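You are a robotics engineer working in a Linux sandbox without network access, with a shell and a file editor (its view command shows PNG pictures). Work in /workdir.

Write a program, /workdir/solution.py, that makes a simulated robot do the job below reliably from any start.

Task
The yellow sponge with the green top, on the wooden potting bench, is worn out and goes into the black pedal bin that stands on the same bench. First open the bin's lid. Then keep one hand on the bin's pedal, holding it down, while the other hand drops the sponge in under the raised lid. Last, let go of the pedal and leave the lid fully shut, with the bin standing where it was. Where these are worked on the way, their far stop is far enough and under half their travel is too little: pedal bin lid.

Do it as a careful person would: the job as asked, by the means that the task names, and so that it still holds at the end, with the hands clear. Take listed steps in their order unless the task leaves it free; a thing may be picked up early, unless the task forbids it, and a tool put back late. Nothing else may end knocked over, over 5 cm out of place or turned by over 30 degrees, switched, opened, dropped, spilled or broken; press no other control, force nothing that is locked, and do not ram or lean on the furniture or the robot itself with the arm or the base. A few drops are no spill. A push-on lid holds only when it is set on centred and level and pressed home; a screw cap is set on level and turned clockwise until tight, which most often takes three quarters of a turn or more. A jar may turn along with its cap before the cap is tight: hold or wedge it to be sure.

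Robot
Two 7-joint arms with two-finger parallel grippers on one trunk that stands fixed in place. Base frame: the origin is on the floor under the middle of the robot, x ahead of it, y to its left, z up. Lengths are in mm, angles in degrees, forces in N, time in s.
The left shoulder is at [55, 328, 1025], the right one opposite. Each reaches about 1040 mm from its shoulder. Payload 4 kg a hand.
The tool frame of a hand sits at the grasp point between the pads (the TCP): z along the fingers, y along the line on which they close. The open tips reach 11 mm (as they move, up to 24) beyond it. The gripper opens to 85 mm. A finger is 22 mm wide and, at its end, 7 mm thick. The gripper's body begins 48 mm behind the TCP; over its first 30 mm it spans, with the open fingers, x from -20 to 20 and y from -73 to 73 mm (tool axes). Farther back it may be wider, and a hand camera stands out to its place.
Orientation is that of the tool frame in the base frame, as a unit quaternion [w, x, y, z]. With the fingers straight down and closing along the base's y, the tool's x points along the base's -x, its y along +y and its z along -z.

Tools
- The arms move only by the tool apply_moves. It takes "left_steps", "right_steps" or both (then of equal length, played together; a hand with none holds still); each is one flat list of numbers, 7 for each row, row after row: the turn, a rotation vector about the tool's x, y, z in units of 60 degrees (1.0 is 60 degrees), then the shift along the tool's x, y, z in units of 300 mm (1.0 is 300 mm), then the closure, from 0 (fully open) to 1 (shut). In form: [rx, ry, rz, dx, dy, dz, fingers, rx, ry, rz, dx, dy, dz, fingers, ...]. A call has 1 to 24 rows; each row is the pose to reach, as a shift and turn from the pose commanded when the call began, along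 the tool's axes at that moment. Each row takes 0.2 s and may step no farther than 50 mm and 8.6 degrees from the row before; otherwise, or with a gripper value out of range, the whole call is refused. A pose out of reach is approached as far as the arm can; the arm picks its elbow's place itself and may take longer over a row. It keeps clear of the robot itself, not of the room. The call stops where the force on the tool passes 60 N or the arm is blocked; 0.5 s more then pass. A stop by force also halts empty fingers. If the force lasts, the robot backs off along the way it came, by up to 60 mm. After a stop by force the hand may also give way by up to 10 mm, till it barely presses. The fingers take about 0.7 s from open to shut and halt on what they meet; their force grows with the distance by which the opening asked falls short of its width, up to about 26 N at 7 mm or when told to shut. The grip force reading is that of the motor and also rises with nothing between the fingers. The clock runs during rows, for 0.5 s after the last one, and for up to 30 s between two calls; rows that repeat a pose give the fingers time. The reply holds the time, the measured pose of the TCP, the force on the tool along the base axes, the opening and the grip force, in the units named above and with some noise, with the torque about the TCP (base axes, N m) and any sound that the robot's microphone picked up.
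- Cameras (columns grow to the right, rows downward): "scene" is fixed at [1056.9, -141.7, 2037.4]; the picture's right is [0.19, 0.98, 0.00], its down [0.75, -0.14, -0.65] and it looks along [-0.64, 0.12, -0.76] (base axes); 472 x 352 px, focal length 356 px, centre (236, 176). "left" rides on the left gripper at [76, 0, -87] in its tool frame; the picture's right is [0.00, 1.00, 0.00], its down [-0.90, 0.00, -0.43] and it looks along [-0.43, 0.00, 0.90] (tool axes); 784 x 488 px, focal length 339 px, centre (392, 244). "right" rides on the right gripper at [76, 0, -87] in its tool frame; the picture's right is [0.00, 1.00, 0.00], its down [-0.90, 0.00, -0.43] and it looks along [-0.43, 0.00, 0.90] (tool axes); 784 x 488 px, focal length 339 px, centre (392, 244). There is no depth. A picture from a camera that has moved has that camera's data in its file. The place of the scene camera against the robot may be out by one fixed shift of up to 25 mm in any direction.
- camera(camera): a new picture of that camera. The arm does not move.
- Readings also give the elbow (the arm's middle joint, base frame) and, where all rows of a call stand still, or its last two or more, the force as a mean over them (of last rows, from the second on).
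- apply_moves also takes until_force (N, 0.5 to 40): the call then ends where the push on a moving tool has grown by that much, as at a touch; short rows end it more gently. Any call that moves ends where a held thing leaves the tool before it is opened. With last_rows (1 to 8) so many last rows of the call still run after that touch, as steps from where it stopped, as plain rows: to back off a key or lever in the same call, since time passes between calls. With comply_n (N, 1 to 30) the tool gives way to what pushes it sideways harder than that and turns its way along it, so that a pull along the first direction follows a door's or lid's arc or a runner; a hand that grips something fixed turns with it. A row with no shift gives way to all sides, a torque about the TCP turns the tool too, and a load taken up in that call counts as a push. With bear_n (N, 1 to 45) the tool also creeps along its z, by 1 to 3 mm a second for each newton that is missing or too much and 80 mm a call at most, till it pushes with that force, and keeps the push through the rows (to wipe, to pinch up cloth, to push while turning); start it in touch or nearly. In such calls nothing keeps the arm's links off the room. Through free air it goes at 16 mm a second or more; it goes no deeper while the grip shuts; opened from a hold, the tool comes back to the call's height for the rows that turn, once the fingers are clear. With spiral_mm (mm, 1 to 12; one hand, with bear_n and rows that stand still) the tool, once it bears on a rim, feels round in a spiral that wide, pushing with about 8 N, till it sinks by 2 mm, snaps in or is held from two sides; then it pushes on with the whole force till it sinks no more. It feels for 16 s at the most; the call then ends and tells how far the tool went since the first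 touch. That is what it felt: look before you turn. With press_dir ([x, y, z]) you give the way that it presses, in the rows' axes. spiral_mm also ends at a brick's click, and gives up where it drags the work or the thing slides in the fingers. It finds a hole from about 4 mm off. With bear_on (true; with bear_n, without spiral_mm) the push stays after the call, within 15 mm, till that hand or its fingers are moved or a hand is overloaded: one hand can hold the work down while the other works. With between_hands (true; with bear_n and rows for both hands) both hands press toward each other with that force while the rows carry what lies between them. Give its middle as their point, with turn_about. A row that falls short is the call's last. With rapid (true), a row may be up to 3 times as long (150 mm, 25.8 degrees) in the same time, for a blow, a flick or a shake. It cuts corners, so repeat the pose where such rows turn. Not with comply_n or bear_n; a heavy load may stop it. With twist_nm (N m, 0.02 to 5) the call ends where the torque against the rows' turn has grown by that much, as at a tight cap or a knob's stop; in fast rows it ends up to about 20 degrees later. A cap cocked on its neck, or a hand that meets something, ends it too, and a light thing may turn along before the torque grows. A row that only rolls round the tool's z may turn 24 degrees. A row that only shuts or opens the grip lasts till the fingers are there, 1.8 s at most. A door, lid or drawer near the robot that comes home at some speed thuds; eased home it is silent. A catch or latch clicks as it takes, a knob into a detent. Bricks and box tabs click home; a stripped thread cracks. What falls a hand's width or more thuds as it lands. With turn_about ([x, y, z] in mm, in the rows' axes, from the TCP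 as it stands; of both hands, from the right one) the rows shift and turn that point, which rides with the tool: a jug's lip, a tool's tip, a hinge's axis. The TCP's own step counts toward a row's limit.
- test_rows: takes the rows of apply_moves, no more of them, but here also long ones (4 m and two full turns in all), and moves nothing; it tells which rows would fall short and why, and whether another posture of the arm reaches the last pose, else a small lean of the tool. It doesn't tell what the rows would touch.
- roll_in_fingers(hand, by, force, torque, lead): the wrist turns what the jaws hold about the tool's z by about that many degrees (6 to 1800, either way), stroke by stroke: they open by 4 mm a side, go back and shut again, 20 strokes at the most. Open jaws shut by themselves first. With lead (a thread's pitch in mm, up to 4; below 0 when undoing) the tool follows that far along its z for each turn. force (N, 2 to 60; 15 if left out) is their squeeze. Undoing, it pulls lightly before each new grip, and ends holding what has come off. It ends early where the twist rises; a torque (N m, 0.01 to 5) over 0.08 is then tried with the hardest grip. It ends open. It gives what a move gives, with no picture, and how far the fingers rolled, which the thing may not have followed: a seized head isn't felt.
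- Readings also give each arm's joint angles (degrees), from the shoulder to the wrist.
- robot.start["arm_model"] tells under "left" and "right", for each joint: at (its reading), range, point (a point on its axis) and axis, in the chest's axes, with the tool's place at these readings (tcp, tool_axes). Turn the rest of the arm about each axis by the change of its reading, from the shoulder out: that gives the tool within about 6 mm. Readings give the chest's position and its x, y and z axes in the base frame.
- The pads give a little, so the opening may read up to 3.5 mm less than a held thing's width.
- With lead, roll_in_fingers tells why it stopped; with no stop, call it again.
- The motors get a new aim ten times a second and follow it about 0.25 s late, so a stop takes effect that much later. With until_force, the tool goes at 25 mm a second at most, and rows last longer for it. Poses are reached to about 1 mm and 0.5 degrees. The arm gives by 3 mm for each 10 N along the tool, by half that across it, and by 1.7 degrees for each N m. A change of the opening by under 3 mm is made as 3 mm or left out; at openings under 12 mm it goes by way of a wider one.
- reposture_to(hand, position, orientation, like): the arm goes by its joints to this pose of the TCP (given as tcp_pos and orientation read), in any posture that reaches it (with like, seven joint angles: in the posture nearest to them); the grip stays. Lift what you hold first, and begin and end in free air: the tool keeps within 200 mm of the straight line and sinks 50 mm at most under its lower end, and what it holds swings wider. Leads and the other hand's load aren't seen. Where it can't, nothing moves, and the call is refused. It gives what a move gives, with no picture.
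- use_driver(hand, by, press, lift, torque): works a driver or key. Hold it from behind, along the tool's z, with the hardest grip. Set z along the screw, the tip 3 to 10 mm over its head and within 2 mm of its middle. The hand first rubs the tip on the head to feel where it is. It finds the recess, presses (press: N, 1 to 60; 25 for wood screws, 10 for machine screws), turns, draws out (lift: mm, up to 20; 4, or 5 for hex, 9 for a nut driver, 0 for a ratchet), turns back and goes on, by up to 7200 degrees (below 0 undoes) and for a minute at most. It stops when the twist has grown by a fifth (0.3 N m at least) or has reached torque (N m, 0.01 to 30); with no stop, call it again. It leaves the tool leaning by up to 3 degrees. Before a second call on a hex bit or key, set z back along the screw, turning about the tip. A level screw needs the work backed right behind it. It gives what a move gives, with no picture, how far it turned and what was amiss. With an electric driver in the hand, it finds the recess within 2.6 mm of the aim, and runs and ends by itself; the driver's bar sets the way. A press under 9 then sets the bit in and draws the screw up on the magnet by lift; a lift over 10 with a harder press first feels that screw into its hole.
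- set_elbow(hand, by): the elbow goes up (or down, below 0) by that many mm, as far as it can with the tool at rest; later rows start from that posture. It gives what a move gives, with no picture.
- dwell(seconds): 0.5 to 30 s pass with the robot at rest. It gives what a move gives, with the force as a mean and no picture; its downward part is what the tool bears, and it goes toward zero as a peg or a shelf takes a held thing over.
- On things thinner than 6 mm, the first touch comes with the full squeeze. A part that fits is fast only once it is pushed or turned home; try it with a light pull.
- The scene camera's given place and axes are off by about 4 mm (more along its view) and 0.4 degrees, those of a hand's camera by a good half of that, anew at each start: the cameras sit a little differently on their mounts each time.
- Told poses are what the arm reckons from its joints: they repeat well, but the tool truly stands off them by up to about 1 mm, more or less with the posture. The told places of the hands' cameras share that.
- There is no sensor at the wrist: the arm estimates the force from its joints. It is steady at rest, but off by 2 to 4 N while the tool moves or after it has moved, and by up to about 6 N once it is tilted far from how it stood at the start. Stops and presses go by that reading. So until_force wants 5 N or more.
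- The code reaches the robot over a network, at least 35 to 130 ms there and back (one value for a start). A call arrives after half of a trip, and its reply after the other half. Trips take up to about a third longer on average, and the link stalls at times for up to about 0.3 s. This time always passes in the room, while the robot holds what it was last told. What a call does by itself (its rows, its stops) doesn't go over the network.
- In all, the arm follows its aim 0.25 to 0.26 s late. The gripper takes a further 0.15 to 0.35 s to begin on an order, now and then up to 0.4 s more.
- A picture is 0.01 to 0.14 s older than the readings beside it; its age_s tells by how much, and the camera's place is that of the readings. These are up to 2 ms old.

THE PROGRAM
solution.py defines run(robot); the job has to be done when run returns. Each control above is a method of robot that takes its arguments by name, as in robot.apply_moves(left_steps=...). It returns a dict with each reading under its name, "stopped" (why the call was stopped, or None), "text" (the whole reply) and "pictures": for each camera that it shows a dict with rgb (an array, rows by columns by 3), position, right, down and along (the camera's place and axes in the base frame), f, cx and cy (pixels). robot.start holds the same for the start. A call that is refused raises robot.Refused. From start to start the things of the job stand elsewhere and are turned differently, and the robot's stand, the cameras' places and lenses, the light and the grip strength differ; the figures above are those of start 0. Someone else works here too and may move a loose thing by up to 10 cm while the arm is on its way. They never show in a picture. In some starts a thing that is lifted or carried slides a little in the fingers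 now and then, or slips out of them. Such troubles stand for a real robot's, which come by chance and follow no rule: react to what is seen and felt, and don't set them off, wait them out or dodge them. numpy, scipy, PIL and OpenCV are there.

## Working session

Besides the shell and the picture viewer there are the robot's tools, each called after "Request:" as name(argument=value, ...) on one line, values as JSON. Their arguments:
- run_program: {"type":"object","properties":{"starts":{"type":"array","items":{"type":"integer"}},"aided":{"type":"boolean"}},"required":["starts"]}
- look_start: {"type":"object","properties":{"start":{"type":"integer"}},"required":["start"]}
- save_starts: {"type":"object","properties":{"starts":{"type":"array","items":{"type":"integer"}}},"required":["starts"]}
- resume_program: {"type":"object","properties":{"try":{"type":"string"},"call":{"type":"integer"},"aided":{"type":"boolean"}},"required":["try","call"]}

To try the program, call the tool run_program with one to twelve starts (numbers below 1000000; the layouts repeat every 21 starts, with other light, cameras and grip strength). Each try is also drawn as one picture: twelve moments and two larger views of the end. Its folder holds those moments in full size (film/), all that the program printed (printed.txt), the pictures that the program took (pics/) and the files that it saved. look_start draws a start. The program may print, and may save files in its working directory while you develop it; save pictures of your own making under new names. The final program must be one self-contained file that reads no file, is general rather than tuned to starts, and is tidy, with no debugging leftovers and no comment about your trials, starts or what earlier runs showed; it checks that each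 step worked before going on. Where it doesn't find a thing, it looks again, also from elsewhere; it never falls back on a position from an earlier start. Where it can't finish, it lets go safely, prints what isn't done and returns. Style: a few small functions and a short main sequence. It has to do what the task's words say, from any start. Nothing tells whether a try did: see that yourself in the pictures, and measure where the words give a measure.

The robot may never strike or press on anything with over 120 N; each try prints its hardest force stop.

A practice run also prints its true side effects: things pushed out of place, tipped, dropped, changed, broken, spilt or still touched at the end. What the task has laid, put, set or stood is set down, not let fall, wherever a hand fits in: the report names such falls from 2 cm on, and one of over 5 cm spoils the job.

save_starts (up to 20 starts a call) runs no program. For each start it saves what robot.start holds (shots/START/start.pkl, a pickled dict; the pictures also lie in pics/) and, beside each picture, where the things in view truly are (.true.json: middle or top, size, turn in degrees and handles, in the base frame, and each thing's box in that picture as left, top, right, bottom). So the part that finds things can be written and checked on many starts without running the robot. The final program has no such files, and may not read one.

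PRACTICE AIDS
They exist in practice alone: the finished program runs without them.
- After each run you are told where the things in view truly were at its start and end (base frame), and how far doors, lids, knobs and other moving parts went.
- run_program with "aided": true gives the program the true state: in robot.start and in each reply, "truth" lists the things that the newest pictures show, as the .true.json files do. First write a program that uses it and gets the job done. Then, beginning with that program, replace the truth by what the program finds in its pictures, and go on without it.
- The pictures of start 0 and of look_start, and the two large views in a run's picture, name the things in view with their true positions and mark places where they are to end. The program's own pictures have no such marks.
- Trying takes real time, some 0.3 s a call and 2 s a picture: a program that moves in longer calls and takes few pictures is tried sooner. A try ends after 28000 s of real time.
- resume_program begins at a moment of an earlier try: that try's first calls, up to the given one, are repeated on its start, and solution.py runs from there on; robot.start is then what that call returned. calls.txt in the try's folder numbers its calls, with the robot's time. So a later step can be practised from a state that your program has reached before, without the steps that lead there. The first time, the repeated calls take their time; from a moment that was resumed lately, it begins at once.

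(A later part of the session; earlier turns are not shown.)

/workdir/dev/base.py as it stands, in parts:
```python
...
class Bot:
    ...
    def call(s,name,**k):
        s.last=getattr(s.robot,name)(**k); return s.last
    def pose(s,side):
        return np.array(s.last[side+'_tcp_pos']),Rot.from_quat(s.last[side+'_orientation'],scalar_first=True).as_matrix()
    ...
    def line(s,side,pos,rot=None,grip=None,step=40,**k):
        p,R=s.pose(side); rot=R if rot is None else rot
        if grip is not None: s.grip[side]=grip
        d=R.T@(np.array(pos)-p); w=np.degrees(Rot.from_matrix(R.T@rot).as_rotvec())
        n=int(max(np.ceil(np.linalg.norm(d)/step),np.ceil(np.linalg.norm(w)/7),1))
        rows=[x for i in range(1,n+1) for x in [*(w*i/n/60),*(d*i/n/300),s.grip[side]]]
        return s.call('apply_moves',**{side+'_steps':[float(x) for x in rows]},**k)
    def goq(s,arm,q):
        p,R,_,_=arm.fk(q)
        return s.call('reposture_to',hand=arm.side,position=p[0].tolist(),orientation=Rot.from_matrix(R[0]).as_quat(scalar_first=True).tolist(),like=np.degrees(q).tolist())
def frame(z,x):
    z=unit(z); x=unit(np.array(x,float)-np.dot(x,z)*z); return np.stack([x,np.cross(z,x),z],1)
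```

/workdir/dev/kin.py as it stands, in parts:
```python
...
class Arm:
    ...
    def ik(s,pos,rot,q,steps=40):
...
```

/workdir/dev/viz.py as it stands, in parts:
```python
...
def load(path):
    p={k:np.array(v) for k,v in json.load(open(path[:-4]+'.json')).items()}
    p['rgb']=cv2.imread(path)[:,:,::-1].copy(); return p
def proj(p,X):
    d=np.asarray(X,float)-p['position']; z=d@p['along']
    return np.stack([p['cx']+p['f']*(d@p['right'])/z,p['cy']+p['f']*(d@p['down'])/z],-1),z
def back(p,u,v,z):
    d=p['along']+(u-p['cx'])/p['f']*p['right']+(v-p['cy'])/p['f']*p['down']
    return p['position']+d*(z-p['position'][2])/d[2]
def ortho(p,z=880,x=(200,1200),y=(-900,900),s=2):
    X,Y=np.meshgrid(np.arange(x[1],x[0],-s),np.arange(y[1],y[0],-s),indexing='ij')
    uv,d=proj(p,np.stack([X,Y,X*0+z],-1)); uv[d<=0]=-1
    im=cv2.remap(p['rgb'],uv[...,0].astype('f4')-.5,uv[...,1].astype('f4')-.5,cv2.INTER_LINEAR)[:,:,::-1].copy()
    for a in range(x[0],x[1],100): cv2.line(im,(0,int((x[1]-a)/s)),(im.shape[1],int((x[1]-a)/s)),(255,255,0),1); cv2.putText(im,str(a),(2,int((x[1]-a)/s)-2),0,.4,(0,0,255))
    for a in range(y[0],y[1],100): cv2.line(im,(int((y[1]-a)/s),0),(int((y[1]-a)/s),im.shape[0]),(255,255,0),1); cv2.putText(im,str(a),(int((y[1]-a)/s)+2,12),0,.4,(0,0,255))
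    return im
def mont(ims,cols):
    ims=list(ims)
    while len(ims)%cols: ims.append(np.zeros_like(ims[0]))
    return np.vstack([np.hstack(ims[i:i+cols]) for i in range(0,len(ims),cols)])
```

View /workdir/pics/o.png

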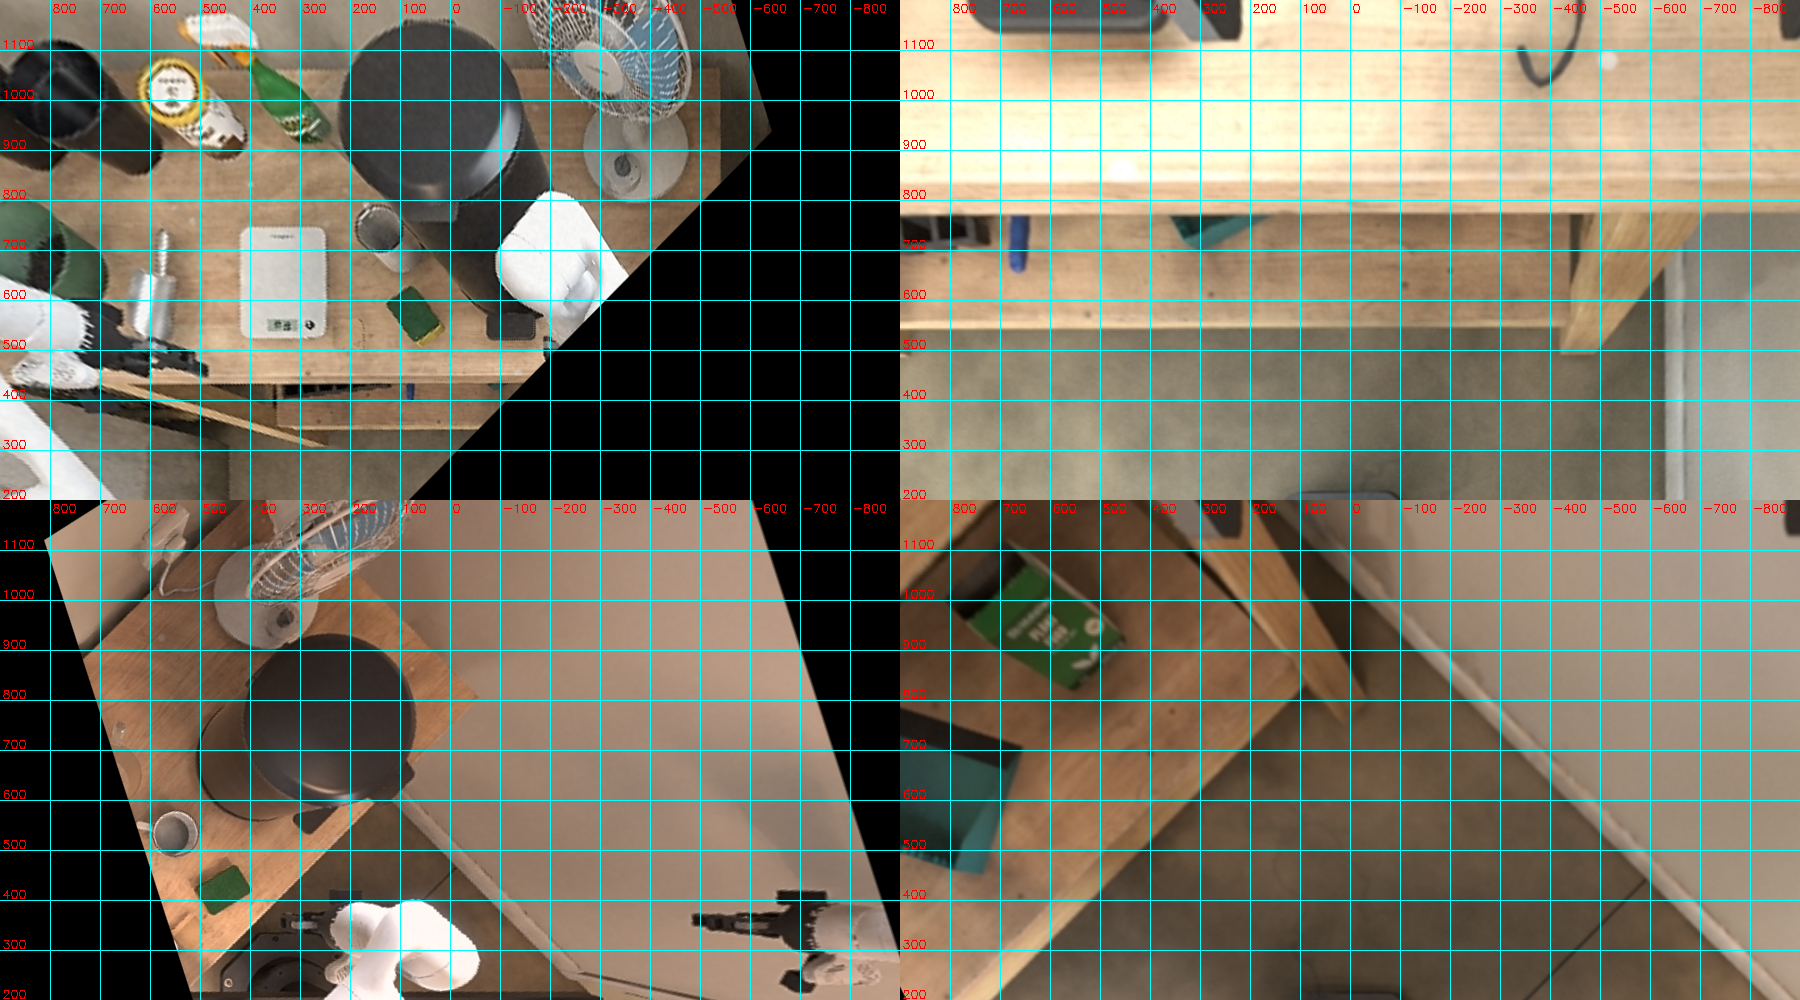

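View /workdir/runs/004_start1/pics/004_left.png

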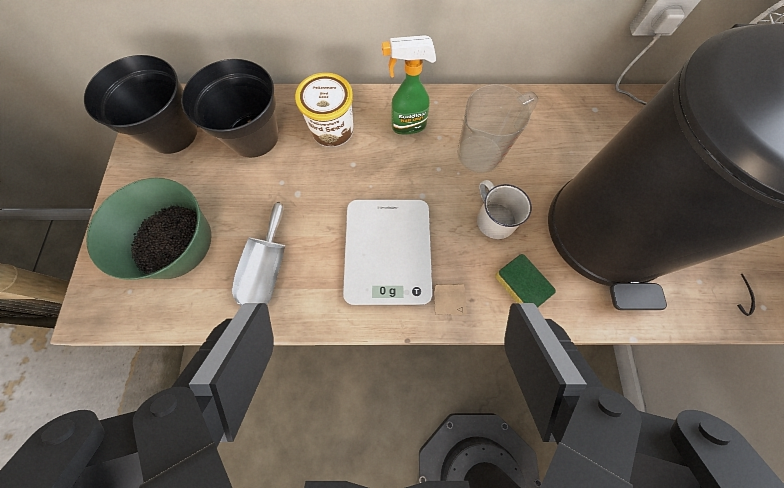

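```bash
cd /workdir; cat >> dev/viz.py <<'E'
def tri(obs):
    A=np.zeros((3,3));b=np.zeros(3)
    for p,(u,v) in obs:
        d=p['along']+(u-p['cx'])/p['f']*p['right']+(v-p['cy'])/p['f']*p['down']; d=d/np.linalg.norm(d)
        M=np.eye(3)-np.outer(d,d); A+=M; b+=M@p['position']
    return np.linalg.solve(A,b)
def shot(i,c='scene'): return pickle.load(open(f'/workdir/shots/{i}/start.pkl','rb'))['pictures'][c]
E
python3 -c "
import sys; sys.path.insert(0,'dev')
from viz import *
print('head',tri([(shot(2),(436,85)),(shot(3),(379,92)),(shot(4),(422,100)),(shot(7),(332,41)),(shot(0),(209,10))]))
print('mast base',back(shot(0),220,180,740),back(shot(7),300,190,740))
p=shot(0); print([back(p,u,v,740) for u,v in [(123,230),(324,196),(300,163)]])
p=shot(4); 
for X in [(-20,0,1500),(60,0,1500),(0,100,1500),(0,-100,1500)]: print(proj(p,X))
"

```

```text
head [ -40.80260263  -20.14693049 1543.90208802]
mast base [-14.98143547 -14.58255267 740.        ] [-37.86347526  -9.29102485 740.        ]
[array([ 179.76182226, -461.3201542 ,  740.        ]), array([167.32253942, 436.05827617, 740.        ]), array([-48.74587538, 389.93975196, 740.        ])]
(array([416.14473423, 117.82213202]), np.float64(985.6026199999999))
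(array([393.56679226, 119.77554444]), np.float64(967.23462))
(array([436.80486497, 128.31009555]), np.float64(894.3806199999999))
(array([388.61009049, 109.92103954]), np.float64(1067.64062))
```

```bash
cd /workdir; sed -i "s/s.last=getattr(s.robot,name)(\*\*k); return s.last/s.last={**s.last,**getattr(s.robot,name)(**k)}; return s.last/" dev/base.py
cat dev/kin.py dev/base.py > solution.py; cat >> solution.py <<'E'
def run(robot):
    b=Bot(robot); A={s:Arm(robot.start,s) for s in('left','right')}
    def go(side,pos,R,seed):
        q,ok=A[side].ik(np.array(pos,float),R,np.radians(seed)); t=b.last['time']
        try:
            r=b.goq(A[side],q[0]); print(side,ok,np.degrees(q[0]),'->',r[side+'_joint angles'],r[side+'_tcp_pos'],r['stopped'],round(r['time']-t,1))
        except robot.Refused as e: print('refused',side,np.degrees(q[0]),e)
    R=frame([1,0,-1],[0,0,1])
    go('right',[420,-335,1420],R,[0,0,0,90,0,60,0])
    go('left',[420,335,1420],R,[0,0,0,90,0,60,0])
    for c in('left','right'): b.call('camera',camera=c)
    go('right',[380,-150,1150],frame([0,0,-1],[1,0,0]),[0,0,0,90,0,60,0])
    go('left',[380,130,1200],frame([.42,-.9,0],[1,0,0]),[-40,0,0,90,0,60,0])
    b.call('camera',camera='left')
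    go('right',[380,-150,1150],frame([0,0,-1],[0,1,0]),[0,0,0,90,0,60,90])
    b.call('camera',camera='left')
    r=b.line('right',[380,-150,1150],grip=1); print(r['text'],r['pictures'].keys())
    b.call('camera',camera='left')
    th=np.radians(40); Rp=frame([np.sin(th),0,-np.cos(th)],[0,1,0])
    go('right',[480,-170,1000],Rp,np.degrees(b.q('right')))
    go('left',[560,300,1200],frame([.1,-.9,.3],[0,0,1]),[-40,0,0,90,0,60,0])
    for c in('left','right'): b.call('camera',camera=c)
    r=b.line('right',[514,-170,955]);print(r['right_joint angles'])
    for i in range(22):
        p,_=b.pose('right')
        r=b.line('right',p-[0,0,3]); print(r['right_tcp_pos'],r['right_contact_force'],r['right_moment'],r['stopped'],[(t['name'],t.get('now')) for t in r.get('truth',[]) if 'now' in t and 'ped' in t['name']])
        if abs(r['right_contact_force'][2])>35: break
    for c in('left','right','scene'): b.call('camera',camera=c)
    for i in range(10):
        p,_=b.pose('right')
        r=b.line('right',p+[0,0,6]); print(r['right_tcp_pos'],r['right_contact_force'],r['stopped'],[(t['name'],t.get('now')) for t in r.get('truth',[]) if 'now' in t and 'ped' in t['name']])
E
```

```text
(no output)
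```

Request:
run_program(starts=[4], aided=true)

```text
start 4: the program ran to its end; ended at 63 s after 49 calls; force stops 0; side effects: none; picture: runs/005_start4/film.png
truly, at the start (base frame, mm): pedal bin lid middle [679.0, -170.0, 1243.0], turned to -0.0 degrees (shut 0.0, open 94.0); pedal middle [530.0, -170.0, 919.0], turned to -0.0 degrees (shut 0.0, open 6.0); sponge middle [527.0, 19.0, 896.0]; pedal bin middle [680.0, -170.0, 1052.0], turned -90.0 degrees; curved rim offcut middle [541.0, -406.0, 882.0], turned 0.0 degrees; kitchen scale tare button middle [544.0, 235.0, 899.0], slid to -0.0 (shut 0.0, open 2.0); torn cardboard piece middle [532.0, 169.0, 886.0], turned 0.0 degrees; kitchen scale middle [630.0, 290.0, 889.0], turned -90.0 degrees; soil scoop middle [620.0, 530.0, 901.0], turned -10.0 degrees
truly, at the end (base frame, mm): pedal bin lid middle [679.0, -170.0, 1243.0], turned to -0.0 degrees (shut 0.0, open 94.0); pedal middle [530.0, -170.0, 919.0], turned to -0.0 degrees (shut 0.0, open 6.0); sponge middle [527.0, 19.0, 896.0]; pedal bin middle [680.0, -170.0, 1052.0], turned -90.0 degrees; enamel mug middle [710.0, 70.0, 920.0], turned 30.0 degrees; torn cardboard piece middle [532.0, 169.0, 886.0], turned 0.0 degrees; desk fan speed dial middle [839.0, -388.0, 927.0], turned to 0.0 degrees (shut 0.0, open 120.0); measuring jug middle [870.0, 70.0, 952.0], turned -60.0 degrees
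truly, parts that move: pedal bin lid turns from 0 (shut) to 94 (open) degrees: -0 at the start, -0 to 68.2 on the way, -0 at the end; pedal turns from 0 (shut) to 6 (open) degrees: -0 at the start, -0 to 6.5 on the way, -0 at the end; kitchen scale tare button slides from 0 (shut) to 2 (open) mm: -0 at the start, -0 to -0 on the way, -0 at the end; desk fan speed dial turns from 0 (shut) to 120 (open) degrees: 0 at the start, 0 to 0 on the way, 0 at the end
.5, -0.4, 14.5] [-0.35, 0.11, -0.24] None [('pedal bin lid', 0.1), ('pedal', 0.0)]
[514.7, -169.5, 941.7] [-2.9, -1.0, 14.7] [-0.28, -0.06, -0.17] None [('pedal bin lid', 6.5), ('pedal', 0.6)]
[514.6, -169.5, 938.5] [-3.4, -1.8, 13.4] [-0.24, -0.02, 0.03] None [('pedal bin lid', 13.4), ('pedal', 1.3)]
[514.6, -169.5, 935.6] [-3.1, -1.8, 13.1] [-0.15, -0.11, -0.06] None [('pedal bin lid', 20.7), ('pedal', 2.0)]
[514.6, -169.3, 931.6] [-2.7, -0.8, 12.9] [-0.49, -0.26, -0.21] None [('pedal bin lid', 29.8), ('pedal', 2.8)]
[514.6, -169.5, 928.2] [-2.8, -1.1, 11.2] [-0.38, -0.41, -0.19] None [('pedal bin lid', 38.3), ('pedal', 3.6)]
[514.9, -169.5, 925.1] [-2.6, -0.9, 11.5] [-0.39, -0.27, -0.07] None [('pedal bin lid', 45.7), ('pedal', 4.4)]
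[514.9, -169.7, 921.6] [-1.7, -0.4, 10.4] [-0.34, -0.18, -0.16] None [('pedal bin lid', 54.8), ('pedal', 5.2)]
[515.4, -169.5, 918.1] [0.5, 0.1, 8.5] [-0.29, -0.18, -0.25] None [('pedal bin lid', 63.3), ('pedal', 6.0)]
[515.4, -169.4, 916.0] [-0.2, 0.5, 11.3] [-0.37, -0.05, -0.14] None [('pedal bin lid', 68.2), ('pedal', 6.5)]
[515.4, -169.4, 915.7] [-2.0, -0.2, 14.5] [-0.33, -0.08, -0.12] None [('pedal bin lid', 68.2), ('pedal', 6.5)]
[515.3, -169.4, 915.6] [-3.8, -0.9, 21.1] [-0.39, -0.05, -0.18] None [('pedal bin lid', 68.2), ('pedal', 6.5)]
[515.2, -169.4, 915.5] [-5.0, -1.7, 26.6] [-0.41, 0.0, -0.14] None [('pedal bin lid', 68.2), ('pedal', 6.5)]
[515.1, -169.4, 915.5] [-6.7, -2.2, 32.2] [-0.43, 0.0, -0.19] None [('pedal bin lid', 68.2), ('pedal', 6.5)]
[515.1, -169.4, 915.5] [-8.4, -2.8, 37.7] [-0.43, 0.02, -0.16] None [('pedal bin lid', 68.2), ('pedal', 6.5)]
[515.2, -169.5, 915.5] [-5.3, -1.4, 26.7] None [('pedal bin lid', 68.2), ('pedal', 6.5)]
[515.3, -169.4, 915.6] [-2.3, -0.1, 15.4] None [('pedal bin lid', 68.2), ('pedal', 6.5)]
[515.4, -169.4, 916.5] [1.2, 1.4, 6.3] None [('pedal bin lid', 68.2), ('pedal', 6.5)]
[514.3, -169.3, 919.4] [-2.3, 2.0, 1.1] None [('pedal bin lid', 62.3), ('pedal', 5.9)]
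[515.2, -169.7, 926.8] [-1.7, 1.8, 3.5] None [('pedal bin lid', 43.2), ('pedal', 4.1)]
[514.9, -169.7, 935.0] [-3.6, 0.0, 7.3] None [('pedal bin lid', 22.7), ('pedal', 2.2)]
[514.9, -169.6, 941.9] [-3.1, 0.1, 7.3] None [('pedal bin lid', 6.2), ('pedal', 0.6)]
[515.1, -169.6, 944.8] [-1.5, 0.5, 2.9] None [('pedal bin lid', -0.0), ('pedal', 0.0)]
[515.2, -169.7, 949.3] [0.0, 2.1, -0.6] None [('pedal bin lid', -0.0), ('pedal', -0.0)]
[514.8, -169.6, 955.2] [1.2, 1.2, -0.7] None [('pedal bin lid', -0.0), ('pedal', -0.0)]
```

```bash
cd /workdir; head -42 runs/005_start4/printed.txt | grep -v "^left_\|^chest"; ls runs/005_start4/pics | grep png | tr '\n' ' '; python3 -c "
import sys,glob; sys.path.insert(0,'dev')
from viz import *
fs=sorted(glob.glob('runs/005_start4/pics/*left.png'))
print(fs)
"
```

```text
right [ True] [ -0.5 -13.4   1.1  62.8  -0.9  85.6   1.3] -> [-1.2, -13.4, 0.5, 62.8, -1.0, 85.6, 1.2] [419.9, -334.9, 1419.8] None 8.2
left [ True] [ -0.5 -13.4   1.   62.8  -0.9  85.6   1.3] -> [-0.6, -13.4, 0.7, 62.8, -0.6, 85.6, 1.0] [420.3, 334.8, 1420.2] None 8.8
right [ True] [ 16.    8.  -15.8  79.1   2.2  93.2 -31.5] -> [13.5, 8.2, -19.1, 79.2, 2.8, 93.2, -32.2] [379.5, -149.9, 1149.6] None 2.7
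left [ True] [-27.3   1.4  -4.1 140.  -91.3  88.8  51.4] -> [-16.8, 1.1, 6.7, 140.3, -91.2, 89.2, 51.3] [380.3, 130.5, 1200.1] None 5.4
right [ True] [ 16.    8.  -15.8  79.1   2.2  93.2  58.5] -> [13.8, 8.1, -18.4, 79.2, 2.6, 93.1, 57.9] [380.2, -150.3, 1150.0] None 5.4
time: 32.3
right_tcp_pos: [380.1, -150.2, 1150.0]
right_orientation: [0.001, 0.708, 0.706, 0.001]
right_contact_force: [-0.5, 0.3, -0.4]
right_moment: [-0.17, -0.23, -0.01]
right_width: 0.0
right_gripper_force: 24.1
right_joint angles: [13.8, 8.1, -18.4, 79.2, 2.5, 93.1, 57.9]
right_elbow: [117.0, -322.1, 1441.9]
right joints allow a turn about the tool's z of: [230.0, -120.0]
right [ True] [ 18.1   5.8 -19.  125.7  60.8  28.1   3.5] -> [22.1, 5.6, -14.7, 125.6, 59.8, 27.9, 4.3] [479.7, -170.3, 999.9] None 4.2
refused left [-36.1  47.2 -11.7  86.  -83.4 112.4 128.7] it found no way there; nothing moved
[20.4, 14.6, -14.0, 125.7, 79.6, 24.4, -14.0]
[514.5, -169.7, 952.3] [0.6, 1.4, -0.2] [-0.33, -0.02, -0.14] None [('pedal bin lid', -0.0), ('pedal', -0.0)]
[514.7, -169.7, 949.3] [-0.1, 1.6, 0.1] [-0.36, 0.12, -0.22] None [('pedal bin lid', -0.0), ('pedal', -0.0)]
[513.9, -169.2, 946.2] [0.2, 1.1, 0.3] [-0.25, 0.11, -0.16] None [('pedal bin lid', -0.0), ('pedal', -0.0)]
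[514.8, -169.5, 944.9] [-0.7, 0.6, 4.7] [-0.33, 0.14, -0.21] None [('pedal bin lid', -0.0), ('pedal', 0.0)]
[514.7, -169.5, 944.5] [-1.0, 0.3, 9.1] [-0.35, 0.13, -0.24] None [('pedal bin lid', -0.0), ('pedal', 0.0)]
[514.6, -169.5, 944.5] [-2.5, -0.4, 14.5] [-0.35, 0.11, -0.24] None [('pedal bin lid', 0.1), ('pedal', 0.0)]
[514.7, -169.5, 941.7] [-2.9, -1.0, 14.7] [-0.28, -0.06, -0.17] None [('pedal bin lid', 6.5), ('pedal', 0.6)]
[514.6, -169.5, 938.5] [-3.4, -1.8, 13.4] [-0.24, -0.02, 0.03] None [('pedal bin lid', 13.4), ('pedal', 1.3)]
[514.6, -169.5, 935.6] [-3.1, -1.8, 13.1] [-0.15, -0.11, -0.06] None [('pedal bin lid', 20.7), ('pedal', 2.0)]
[514.6, -169.3, 931.6] [-2.7, -0.8, 12.9] [-0.49, -0.26, -0.21] None [('pedal bin lid', 29.8), ('pedal', 2.8)]
[514.6, -169.5, 928.2] [-2.8, -1.1, 11.2] [-0.38, -0.41, -0.19] None [('pedal bin lid', 38.3), ('pedal', 3.6)]
[514.9, -169.5, 925.1] [-2.6, -0.9, 11.5] [-0.39, -0.27, -0.07] None [('pedal bin lid', 45.7), ('pedal', 4.4)]
[514.9, -169.7, 921.6] [-1.7, -0.4, 10.4] [-0.34, -0.18, -0.16] None [('pedal bin lid', 54.8), ('pedal', 5.2)]
[515.4, -169.5, 918.1] [0.5, 0.1, 8.5] [-0.29, -0.18, -0.25] None [('pedal bin lid', 63.3), ('pedal', 6.0)]
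000_left.png 000_right.png 000_scene.png 005_left.png 006_right.png 010_left.png 013_left.png 015_left.png 019_left.png 020_right.png 045_left.png 046_right.png 047_scene.png ['runs/005_start4/pics/000_left.png', 'runs/005_start4/pics/005_left.png', 'runs/005_start4/pics/010_left.png', 'runs/005_start4/pics/013_left.png', 'runs/005_start4/pics/015_left.png', 'runs/005_start4/pics/019_left.png', 'runs/005_start4/pics/045_left.png']
```

```bash
cd /workdir; python3 -c "
import sys,glob; sys.path.insert(0,'dev')
from viz import *
d='runs/005_start4/pics/'
ims=[cv2.imread(d+f) for f in ['010_left.png','013_left.png','015_left.png','020_right.png','006_right.png']]
sc=cv2.resize(cv2.imread(d+'047_scene.png'),None,fx=1.386,fy=1.386)[:488]; im=np.zeros_like(ims[0]); im[:sc.shape[0],:sc.shape[1]]=sc
cv2.imwrite('pics/o.png',mont(ims+[im],2))
"; cat runs/005_start4/calls.txt | tr '\n' ';'
```

```text
1 8.2 s reposture_to;2 17.0 s reposture_to;3 17.1 s camera;4 17.2 s camera;5 19.7 s reposture_to;6 25.1 s reposture_to;7 25.2 s camera;8 30.5 s reposture_to;9 30.6 s camera;10 32.3 s apply_moves;11 32.4 s camera;12 36.5 s reposture_to;13 36.7 s camera;14 36.8 s camera;15 37.9 s apply_moves;16 38.7 s apply_moves;17 39.5 s apply_moves;18 40.3 s apply_moves;19 41.1 s apply_moves;20 41.9 s apply_moves;21 42.8 s apply_moves;22 43.6 s apply_moves;23 44.4 s apply_moves;24 45.2 s apply_moves;25 46.0 s apply_moves;26 46.8 s apply_moves;27 47.6 s apply_moves;28 48.4 s apply_moves;29 49.2 s apply_moves;30 50.1 s apply_moves;31 50.9 s apply_moves;32 51.7 s apply_moves;33 52.5 s apply_moves;34 53.3 s apply_moves;35 54.1 s apply_moves;36 54.2 s camera;37 54.4 s camera;38 54.5 s camera;39 55.3 s apply_moves;40 56.1 s apply_moves;41 57.0 s apply_moves;42 57.8 s apply_moves;43 58.6 s apply_moves;44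 59.4 s apply_moves;45 60.2 s apply_moves;46 61.0 s apply_moves;47 61.8 s apply_moves;48 62.6 s apply_moves;
```

View /workdir/pics/o.png

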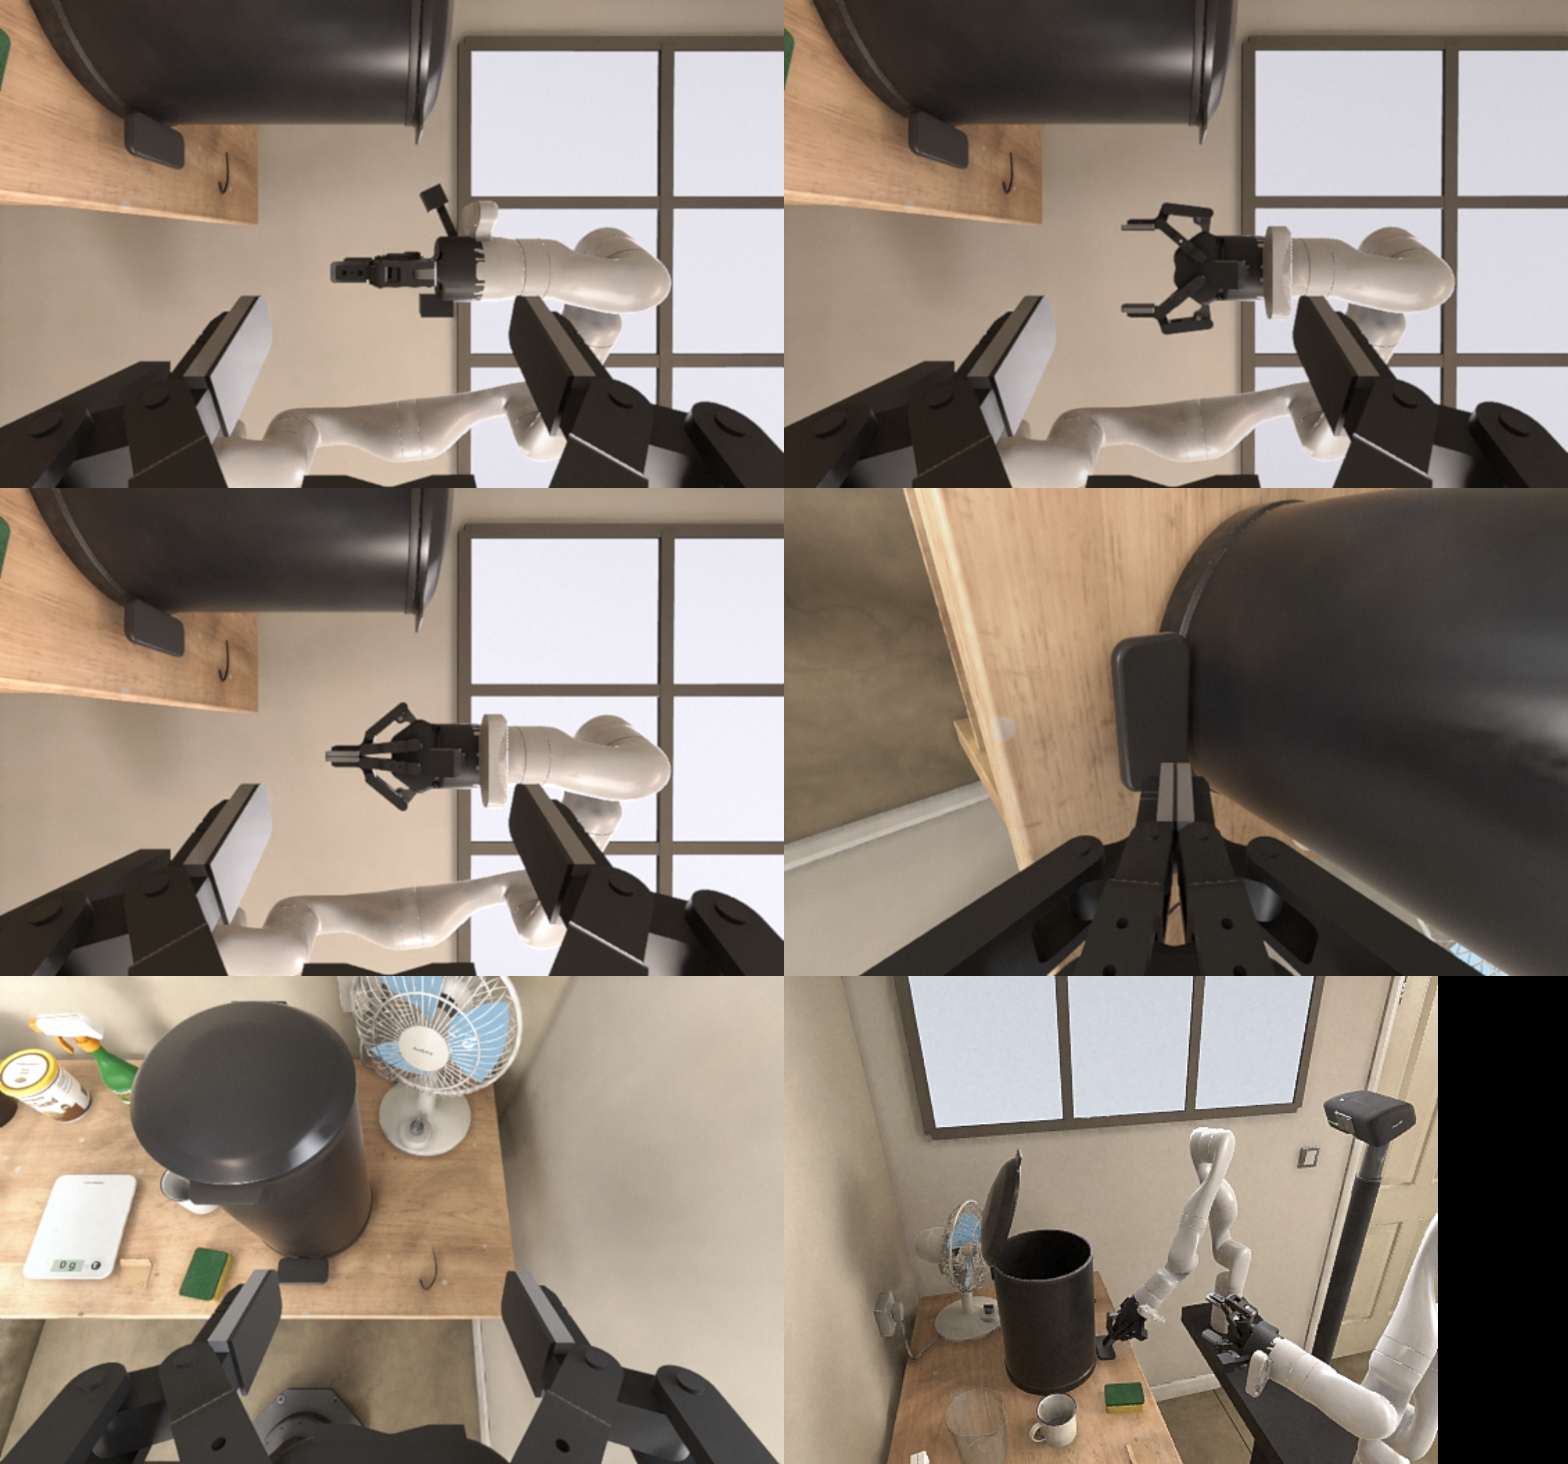

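```bash
cd /workdir; python3 -c "
import sys,glob; sys.path.insert(0,'dev')
from viz import *
np.set_printoptions(precision=0,suppress=True)
d='runs/005_start4/pics/'
def backy(p,u,v,y):
    r=p['along']+(u-p['cx'])/p['f']*p['right']+(v-p['cy'])/p['f']*p['down']
    return p['position']+r*(y-p['position'][1])/r[1]
p=load(d+'010_left.png')
for n,uv in dict(cam1=(440,184),cam2=(420,192),cam3=(448,203),box1=(420,316),box2=(453,316),white1=(478,201),white2=(498,206),b1=(437,238),b2=(437,296),w1=(520,240),w2=(520,302),tip=(331,271)).items(): print(n,backy(p,*uv,-150)-[380,-150,1150])
for n,uv in dict(lip=(417,144),wall=(300,124),rim=(410,127),dome=(447,50)).items(): print(n,backy(p,*uv,-170))
p=load(d+'015_left.png')
for n,uv in dict(tip=(326,269),k1=(403,214),k2=(403,322),white1=(492,226),white2=(492,318),f=(360,258)).items(): print(n,backy(p,*uv,-150)-[380,-150,1150])
p=load(d+'020_right.png')
for uv in [(329,152),(405,143),(338,302),(404,275)]: print(back(p,*uv,924))
# plan views
a=[ortho(load(d+f),z,(480,860),(-360,100),.6) for f,z in [('006_right.png',924),('006_right.png',1230),('020_right.png',922),('005_left.png',912)]]
cv2.imwrite('pics/o.png',mont(a,2))
"
cat dev/kin.py dev/base.py > solution.py; cat >> solution.py <<'E'
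def run(robot):
    import pickle
    b=Bot(robot); b.grip={'left':1,'right':1}
    b.call('dwell',seconds=.5)
    def lid(r): return [(t['name'],t.get('now')) for t in r.get('truth',[]) if 'now' in t and 'ped' in t['name']]
    R=frame([1,-.5,0],[0,0,1])
    p,_=b.pose('left')
    r=b.line('left',[380,130,1430]); print(r['stopped'])
    r=b.line('left',[560,-100,1430],R); print(r['stopped'],r['left_joint angles'],r['left_tcp_pos'])
    r=b.line('left',[670,-170,1430]); print(r['stopped'],r['left_joint angles'],r['left_tcp_pos'],lid(r))
    for i in range(14):
        r=b.line('left',[680+10*i,-170,1430]); print(r['left_tcp_pos'],r['left_contact_force'],r['right_contact_force'],lid(r))
        if r['left_contact_force'][0]<-8: break
    r=b.line('left',[600,-120,1430]); print(lid(r))
    for i in range(8):
        p,_=b.pose('right')
        r=b.line('right',p+[0,0,8]); print(r['right_tcp_pos'],r['right_contact_force'],lid(r))
    b.call('dwell',seconds=3)
E
```

```text
cam1 [ 98.   0. 106.]
cam2 [89.  0. 83.]
cam3 [ 76.   0. 115.]
box1 [-55.   0.  83.]
box2 [-54.   0. 122.]
white1 [ 78.   0. 150.]
white2 [ 73.   0. 173.]
b1 [ 36.   0. 103.]
b2 [-31.   0. 103.]
w1 [ 34.   0. 199.]
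w2 [-38.   0. 199.]
tip [ -3.   0. -19.]
lip [ 529. -170. 1231.]
wall [ 553. -170. 1090.]
rim [ 550. -170. 1222.]
dome [ 643. -170. 1267.]
tip [ -1.   0. -25.]
k1 [63.  0. 63.]
k2 [-62.   0.  64.]
white1 [ 49.   0. 166.]
white2 [-57.   0. 167.]
f [12.  0. 14.]
[ 505. -125.  924.]
[ 552. -126.  924.]
[ 502. -208.  924.]
[ 552. -210.  924.]
```

Request:
resume_program(try="005_start4", call=32, aided=true)

```text
start 4: the program ran to its end; ended at 86 s after 28 calls; force stops 0; side effects: none; picture: runs/006_start4/film.png
truly, at the start (base frame, mm): pedal bin lid middle [679.0, -170.0, 1243.0], turned to -0.0 degrees (shut 0.0, open 94.0); pedal middle [530.0, -170.0, 919.0], turned to -0.0 degrees (shut 0.0, open 6.0); sponge middle [527.0, 19.0, 896.0]; pedal bin middle [680.0, -170.0, 1052.0], turned -90.0 degrees; curved rim offcut middle [541.0, -406.0, 882.0], turned 0.0 degrees; kitchen scale tare button middle [544.0, 235.0, 899.0], slid to -0.0 (shut 0.0, open 2.0); torn cardboard piece middle [532.0, 169.0, 886.0], turned 0.0 degrees; kitchen scale middle [630.0, 290.0, 889.0], turned -90.0 degrees; soil scoop middle [620.0, 530.0, 901.0], turned -10.0 degrees
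truly, at the end (base frame, mm): pedal bin lid middle [832.0, -172.0, 1354.0], turned to 94.0 degrees (shut 0.0, open 94.0); pedal middle [534.0, -168.0, 919.0], turned to -0.0 degrees (shut 0.0, open 6.0); sponge middle [527.0, 19.0, 896.0]; pedal bin middle [684.0, -170.0, 1052.0], turned -91.0 degrees; right potting bench drawer middle [680.0, -152.0, 741.0], slid to -0.0 (shut 0.0, open 385.0); enamel mug middle [710.0, 70.0, 920.0], turned 30.0 degrees; torn cardboard piece middle [532.0, 169.0, 886.0], turned 0.0 degrees; desk fan speed dial middle [839.0, -388.0, 927.0], turned to 0.0 degrees (shut 0.0, open 120.0); kitchen scale tare button middle [544.0, 235.0, 899.0], slid to -0.0 (shut 0.0, open 2.0); measuring jug middle [870.0, 70.0, 952.0], turned -60.0 degrees
truly, parts that move: pedal bin lid turns from 0 (shut) to 94 (open) degrees: -0 at the start, -0 to 94 on the way, 94 at the end; pedal turns from 0 (shut) to 6 (open) degrees: -0 at the start, -0 to 6.5 on the way, -0 at the end; kitchen scale tare button slides from 0 (shut) to 2 (open) mm: -0 at the start, -0 to -0 on the way, -0 at the end; right potting bench drawer slides from 0 (shut) to 385 (open) mm: -0 at the start, -0 to -0 on the way, -0 at the end; desk fan speed dial turns from 0 (shut) to 120 (open) degrees: 0 at the start, 0 to 0 on the way, 0 at the end; desk fan vanes turns from 0 (shut) to 180 (open) degrees: 0 at the start, 0 to 0 on the way, 0 at the end
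None
None [-74.3, -20.6, -99.2, 83.8, -34.9, 2.4, 14.3] [559.6, -100.8, 1430.6]
None [-107.5, -32.7, -122.1, 59.6, -39.9, 10.3, 11.8] [670.3, -169.2, 1430.4] [('pedal bin lid', 68.2), ('pedal', 6.5)]
[679.7, -169.6, 1431.0] [3.3, 2.8, 3.7] [-3.8, -1.4, 19.7] [('pedal bin lid', 68.2), ('pedal', 6.5)]
[689.9, -170.0, 1429.9] [2.1, 4.6, 2.9] [-4.0, -1.5, 20.3] [('pedal bin lid', 68.2), ('pedal', 6.5)]
[699.4, -170.1, 1429.1] [1.5, 2.9, 3.4] [-4.0, -1.4, 20.4] [('pedal bin lid', 69.2), ('pedal', 6.5)]
[710.5, -169.7, 1430.6] [3.6, 3.0, 2.4] [-3.8, -1.4, 20.0] [('pedal bin lid', 71.9), ('pedal', 6.5)]
[720.5, -170.7, 1429.0] [5.3, 2.1, 1.8] [-3.7, -1.3, 19.9] [('pedal bin lid', 74.3), ('pedal', 6.5)]
[730.0, -170.4, 1431.4] [3.4, 1.7, 2.0] [-4.1, -1.6, 20.0] [('pedal bin lid', 77.1), ('pedal', 6.5)]
[740.5, -169.5, 1429.2] [3.4, 1.9, 4.2] [-3.7, -1.1, 19.9] [('pedal bin lid', 79.5), ('pedal', 6.5)]
[749.1, -170.7, 1429.9] [2.4, 2.4, 3.4] [-4.2, -1.6, 20.1] [('pedal bin lid', 82.1), ('pedal', 6.5)]
[759.7, -170.0, 1430.2] [2.7, 3.3, 1.7] [-4.2, -1.6, 20.7] [('pedal bin lid', 85.0), ('pedal', 6.5)]
[770.5, -169.2, 1429.6] [4.0, 2.5, 3.4] [-4.0, -1.5, 19.8] [('pedal bin lid', 87.7), ('pedal', 6.5)]
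[779.6, -170.8, 1430.7] [2.1, 2.3, 3.0] [-4.2, -1.3, 20.7] [('pedal bin lid', 90.4), ('pedal', 6.5)]
[790.8, -170.0, 1429.8] [2.7, 2.6, 2.4] [-4.4, -1.7, 20.5] [('pedal bin lid', 94.0), ('pedal', 6.5)]
[795.2, -170.4, 1432.5] [-5.4, 5.8, 1.2] [-1.9, -0.6, 18.0] [('pedal bin lid', 94.0), ('pedal', 6.5)]
[804.0, -172.5, 1433.7] [-14.3, 7.2, 0.7] [3.8, 2.6, 20.0] [('pedal bin lid', 94.0), ('pedal', 6.5)]
[('pedal bin lid', 94.0), ('pedal', 6.5)]
[516.4, -168.3, 916.3] [2.3, 1.4, 4.2] [('pedal bin lid', 94.0), ('pedal', 6.5)]
[514.2, -169.2, 920.0] [0.3, -0.7, -0.4] [('pedal bin lid', 94.0), ('pedal', 5.7)]
[514.4, -168.7, 928.4] [0.3, 1.3, -0.9] [('pedal bin lid', 94.0), ('pedal', 3.9)]
[514.4, -169.4, 936.4] [0.6, 0.3, -1.2] [('pedal bin lid', 94.0), ('pedal', 2.0)]
[514.6, -169.4, 944.2] [1.0, 1.1, -1.4] [('pedal bin lid', 94.0), ('pedal', 0.2)]
[514.3, -169.6, 951.9] [0.4, 1.2, -0.3] [('pedal bin lid', 94.0), ('pedal', -0.0)]
[514.3, -169.5, 960.3] [-0.2, 1.6, -0.4] [('pedal bin lid', 94.0), ('pedal', -0.0)]
[514.7, -169.1, 968.5] [0.4, 1.0, -0.6] [('pedal bin lid', 94.0), ('pedal', -0.0)]
```

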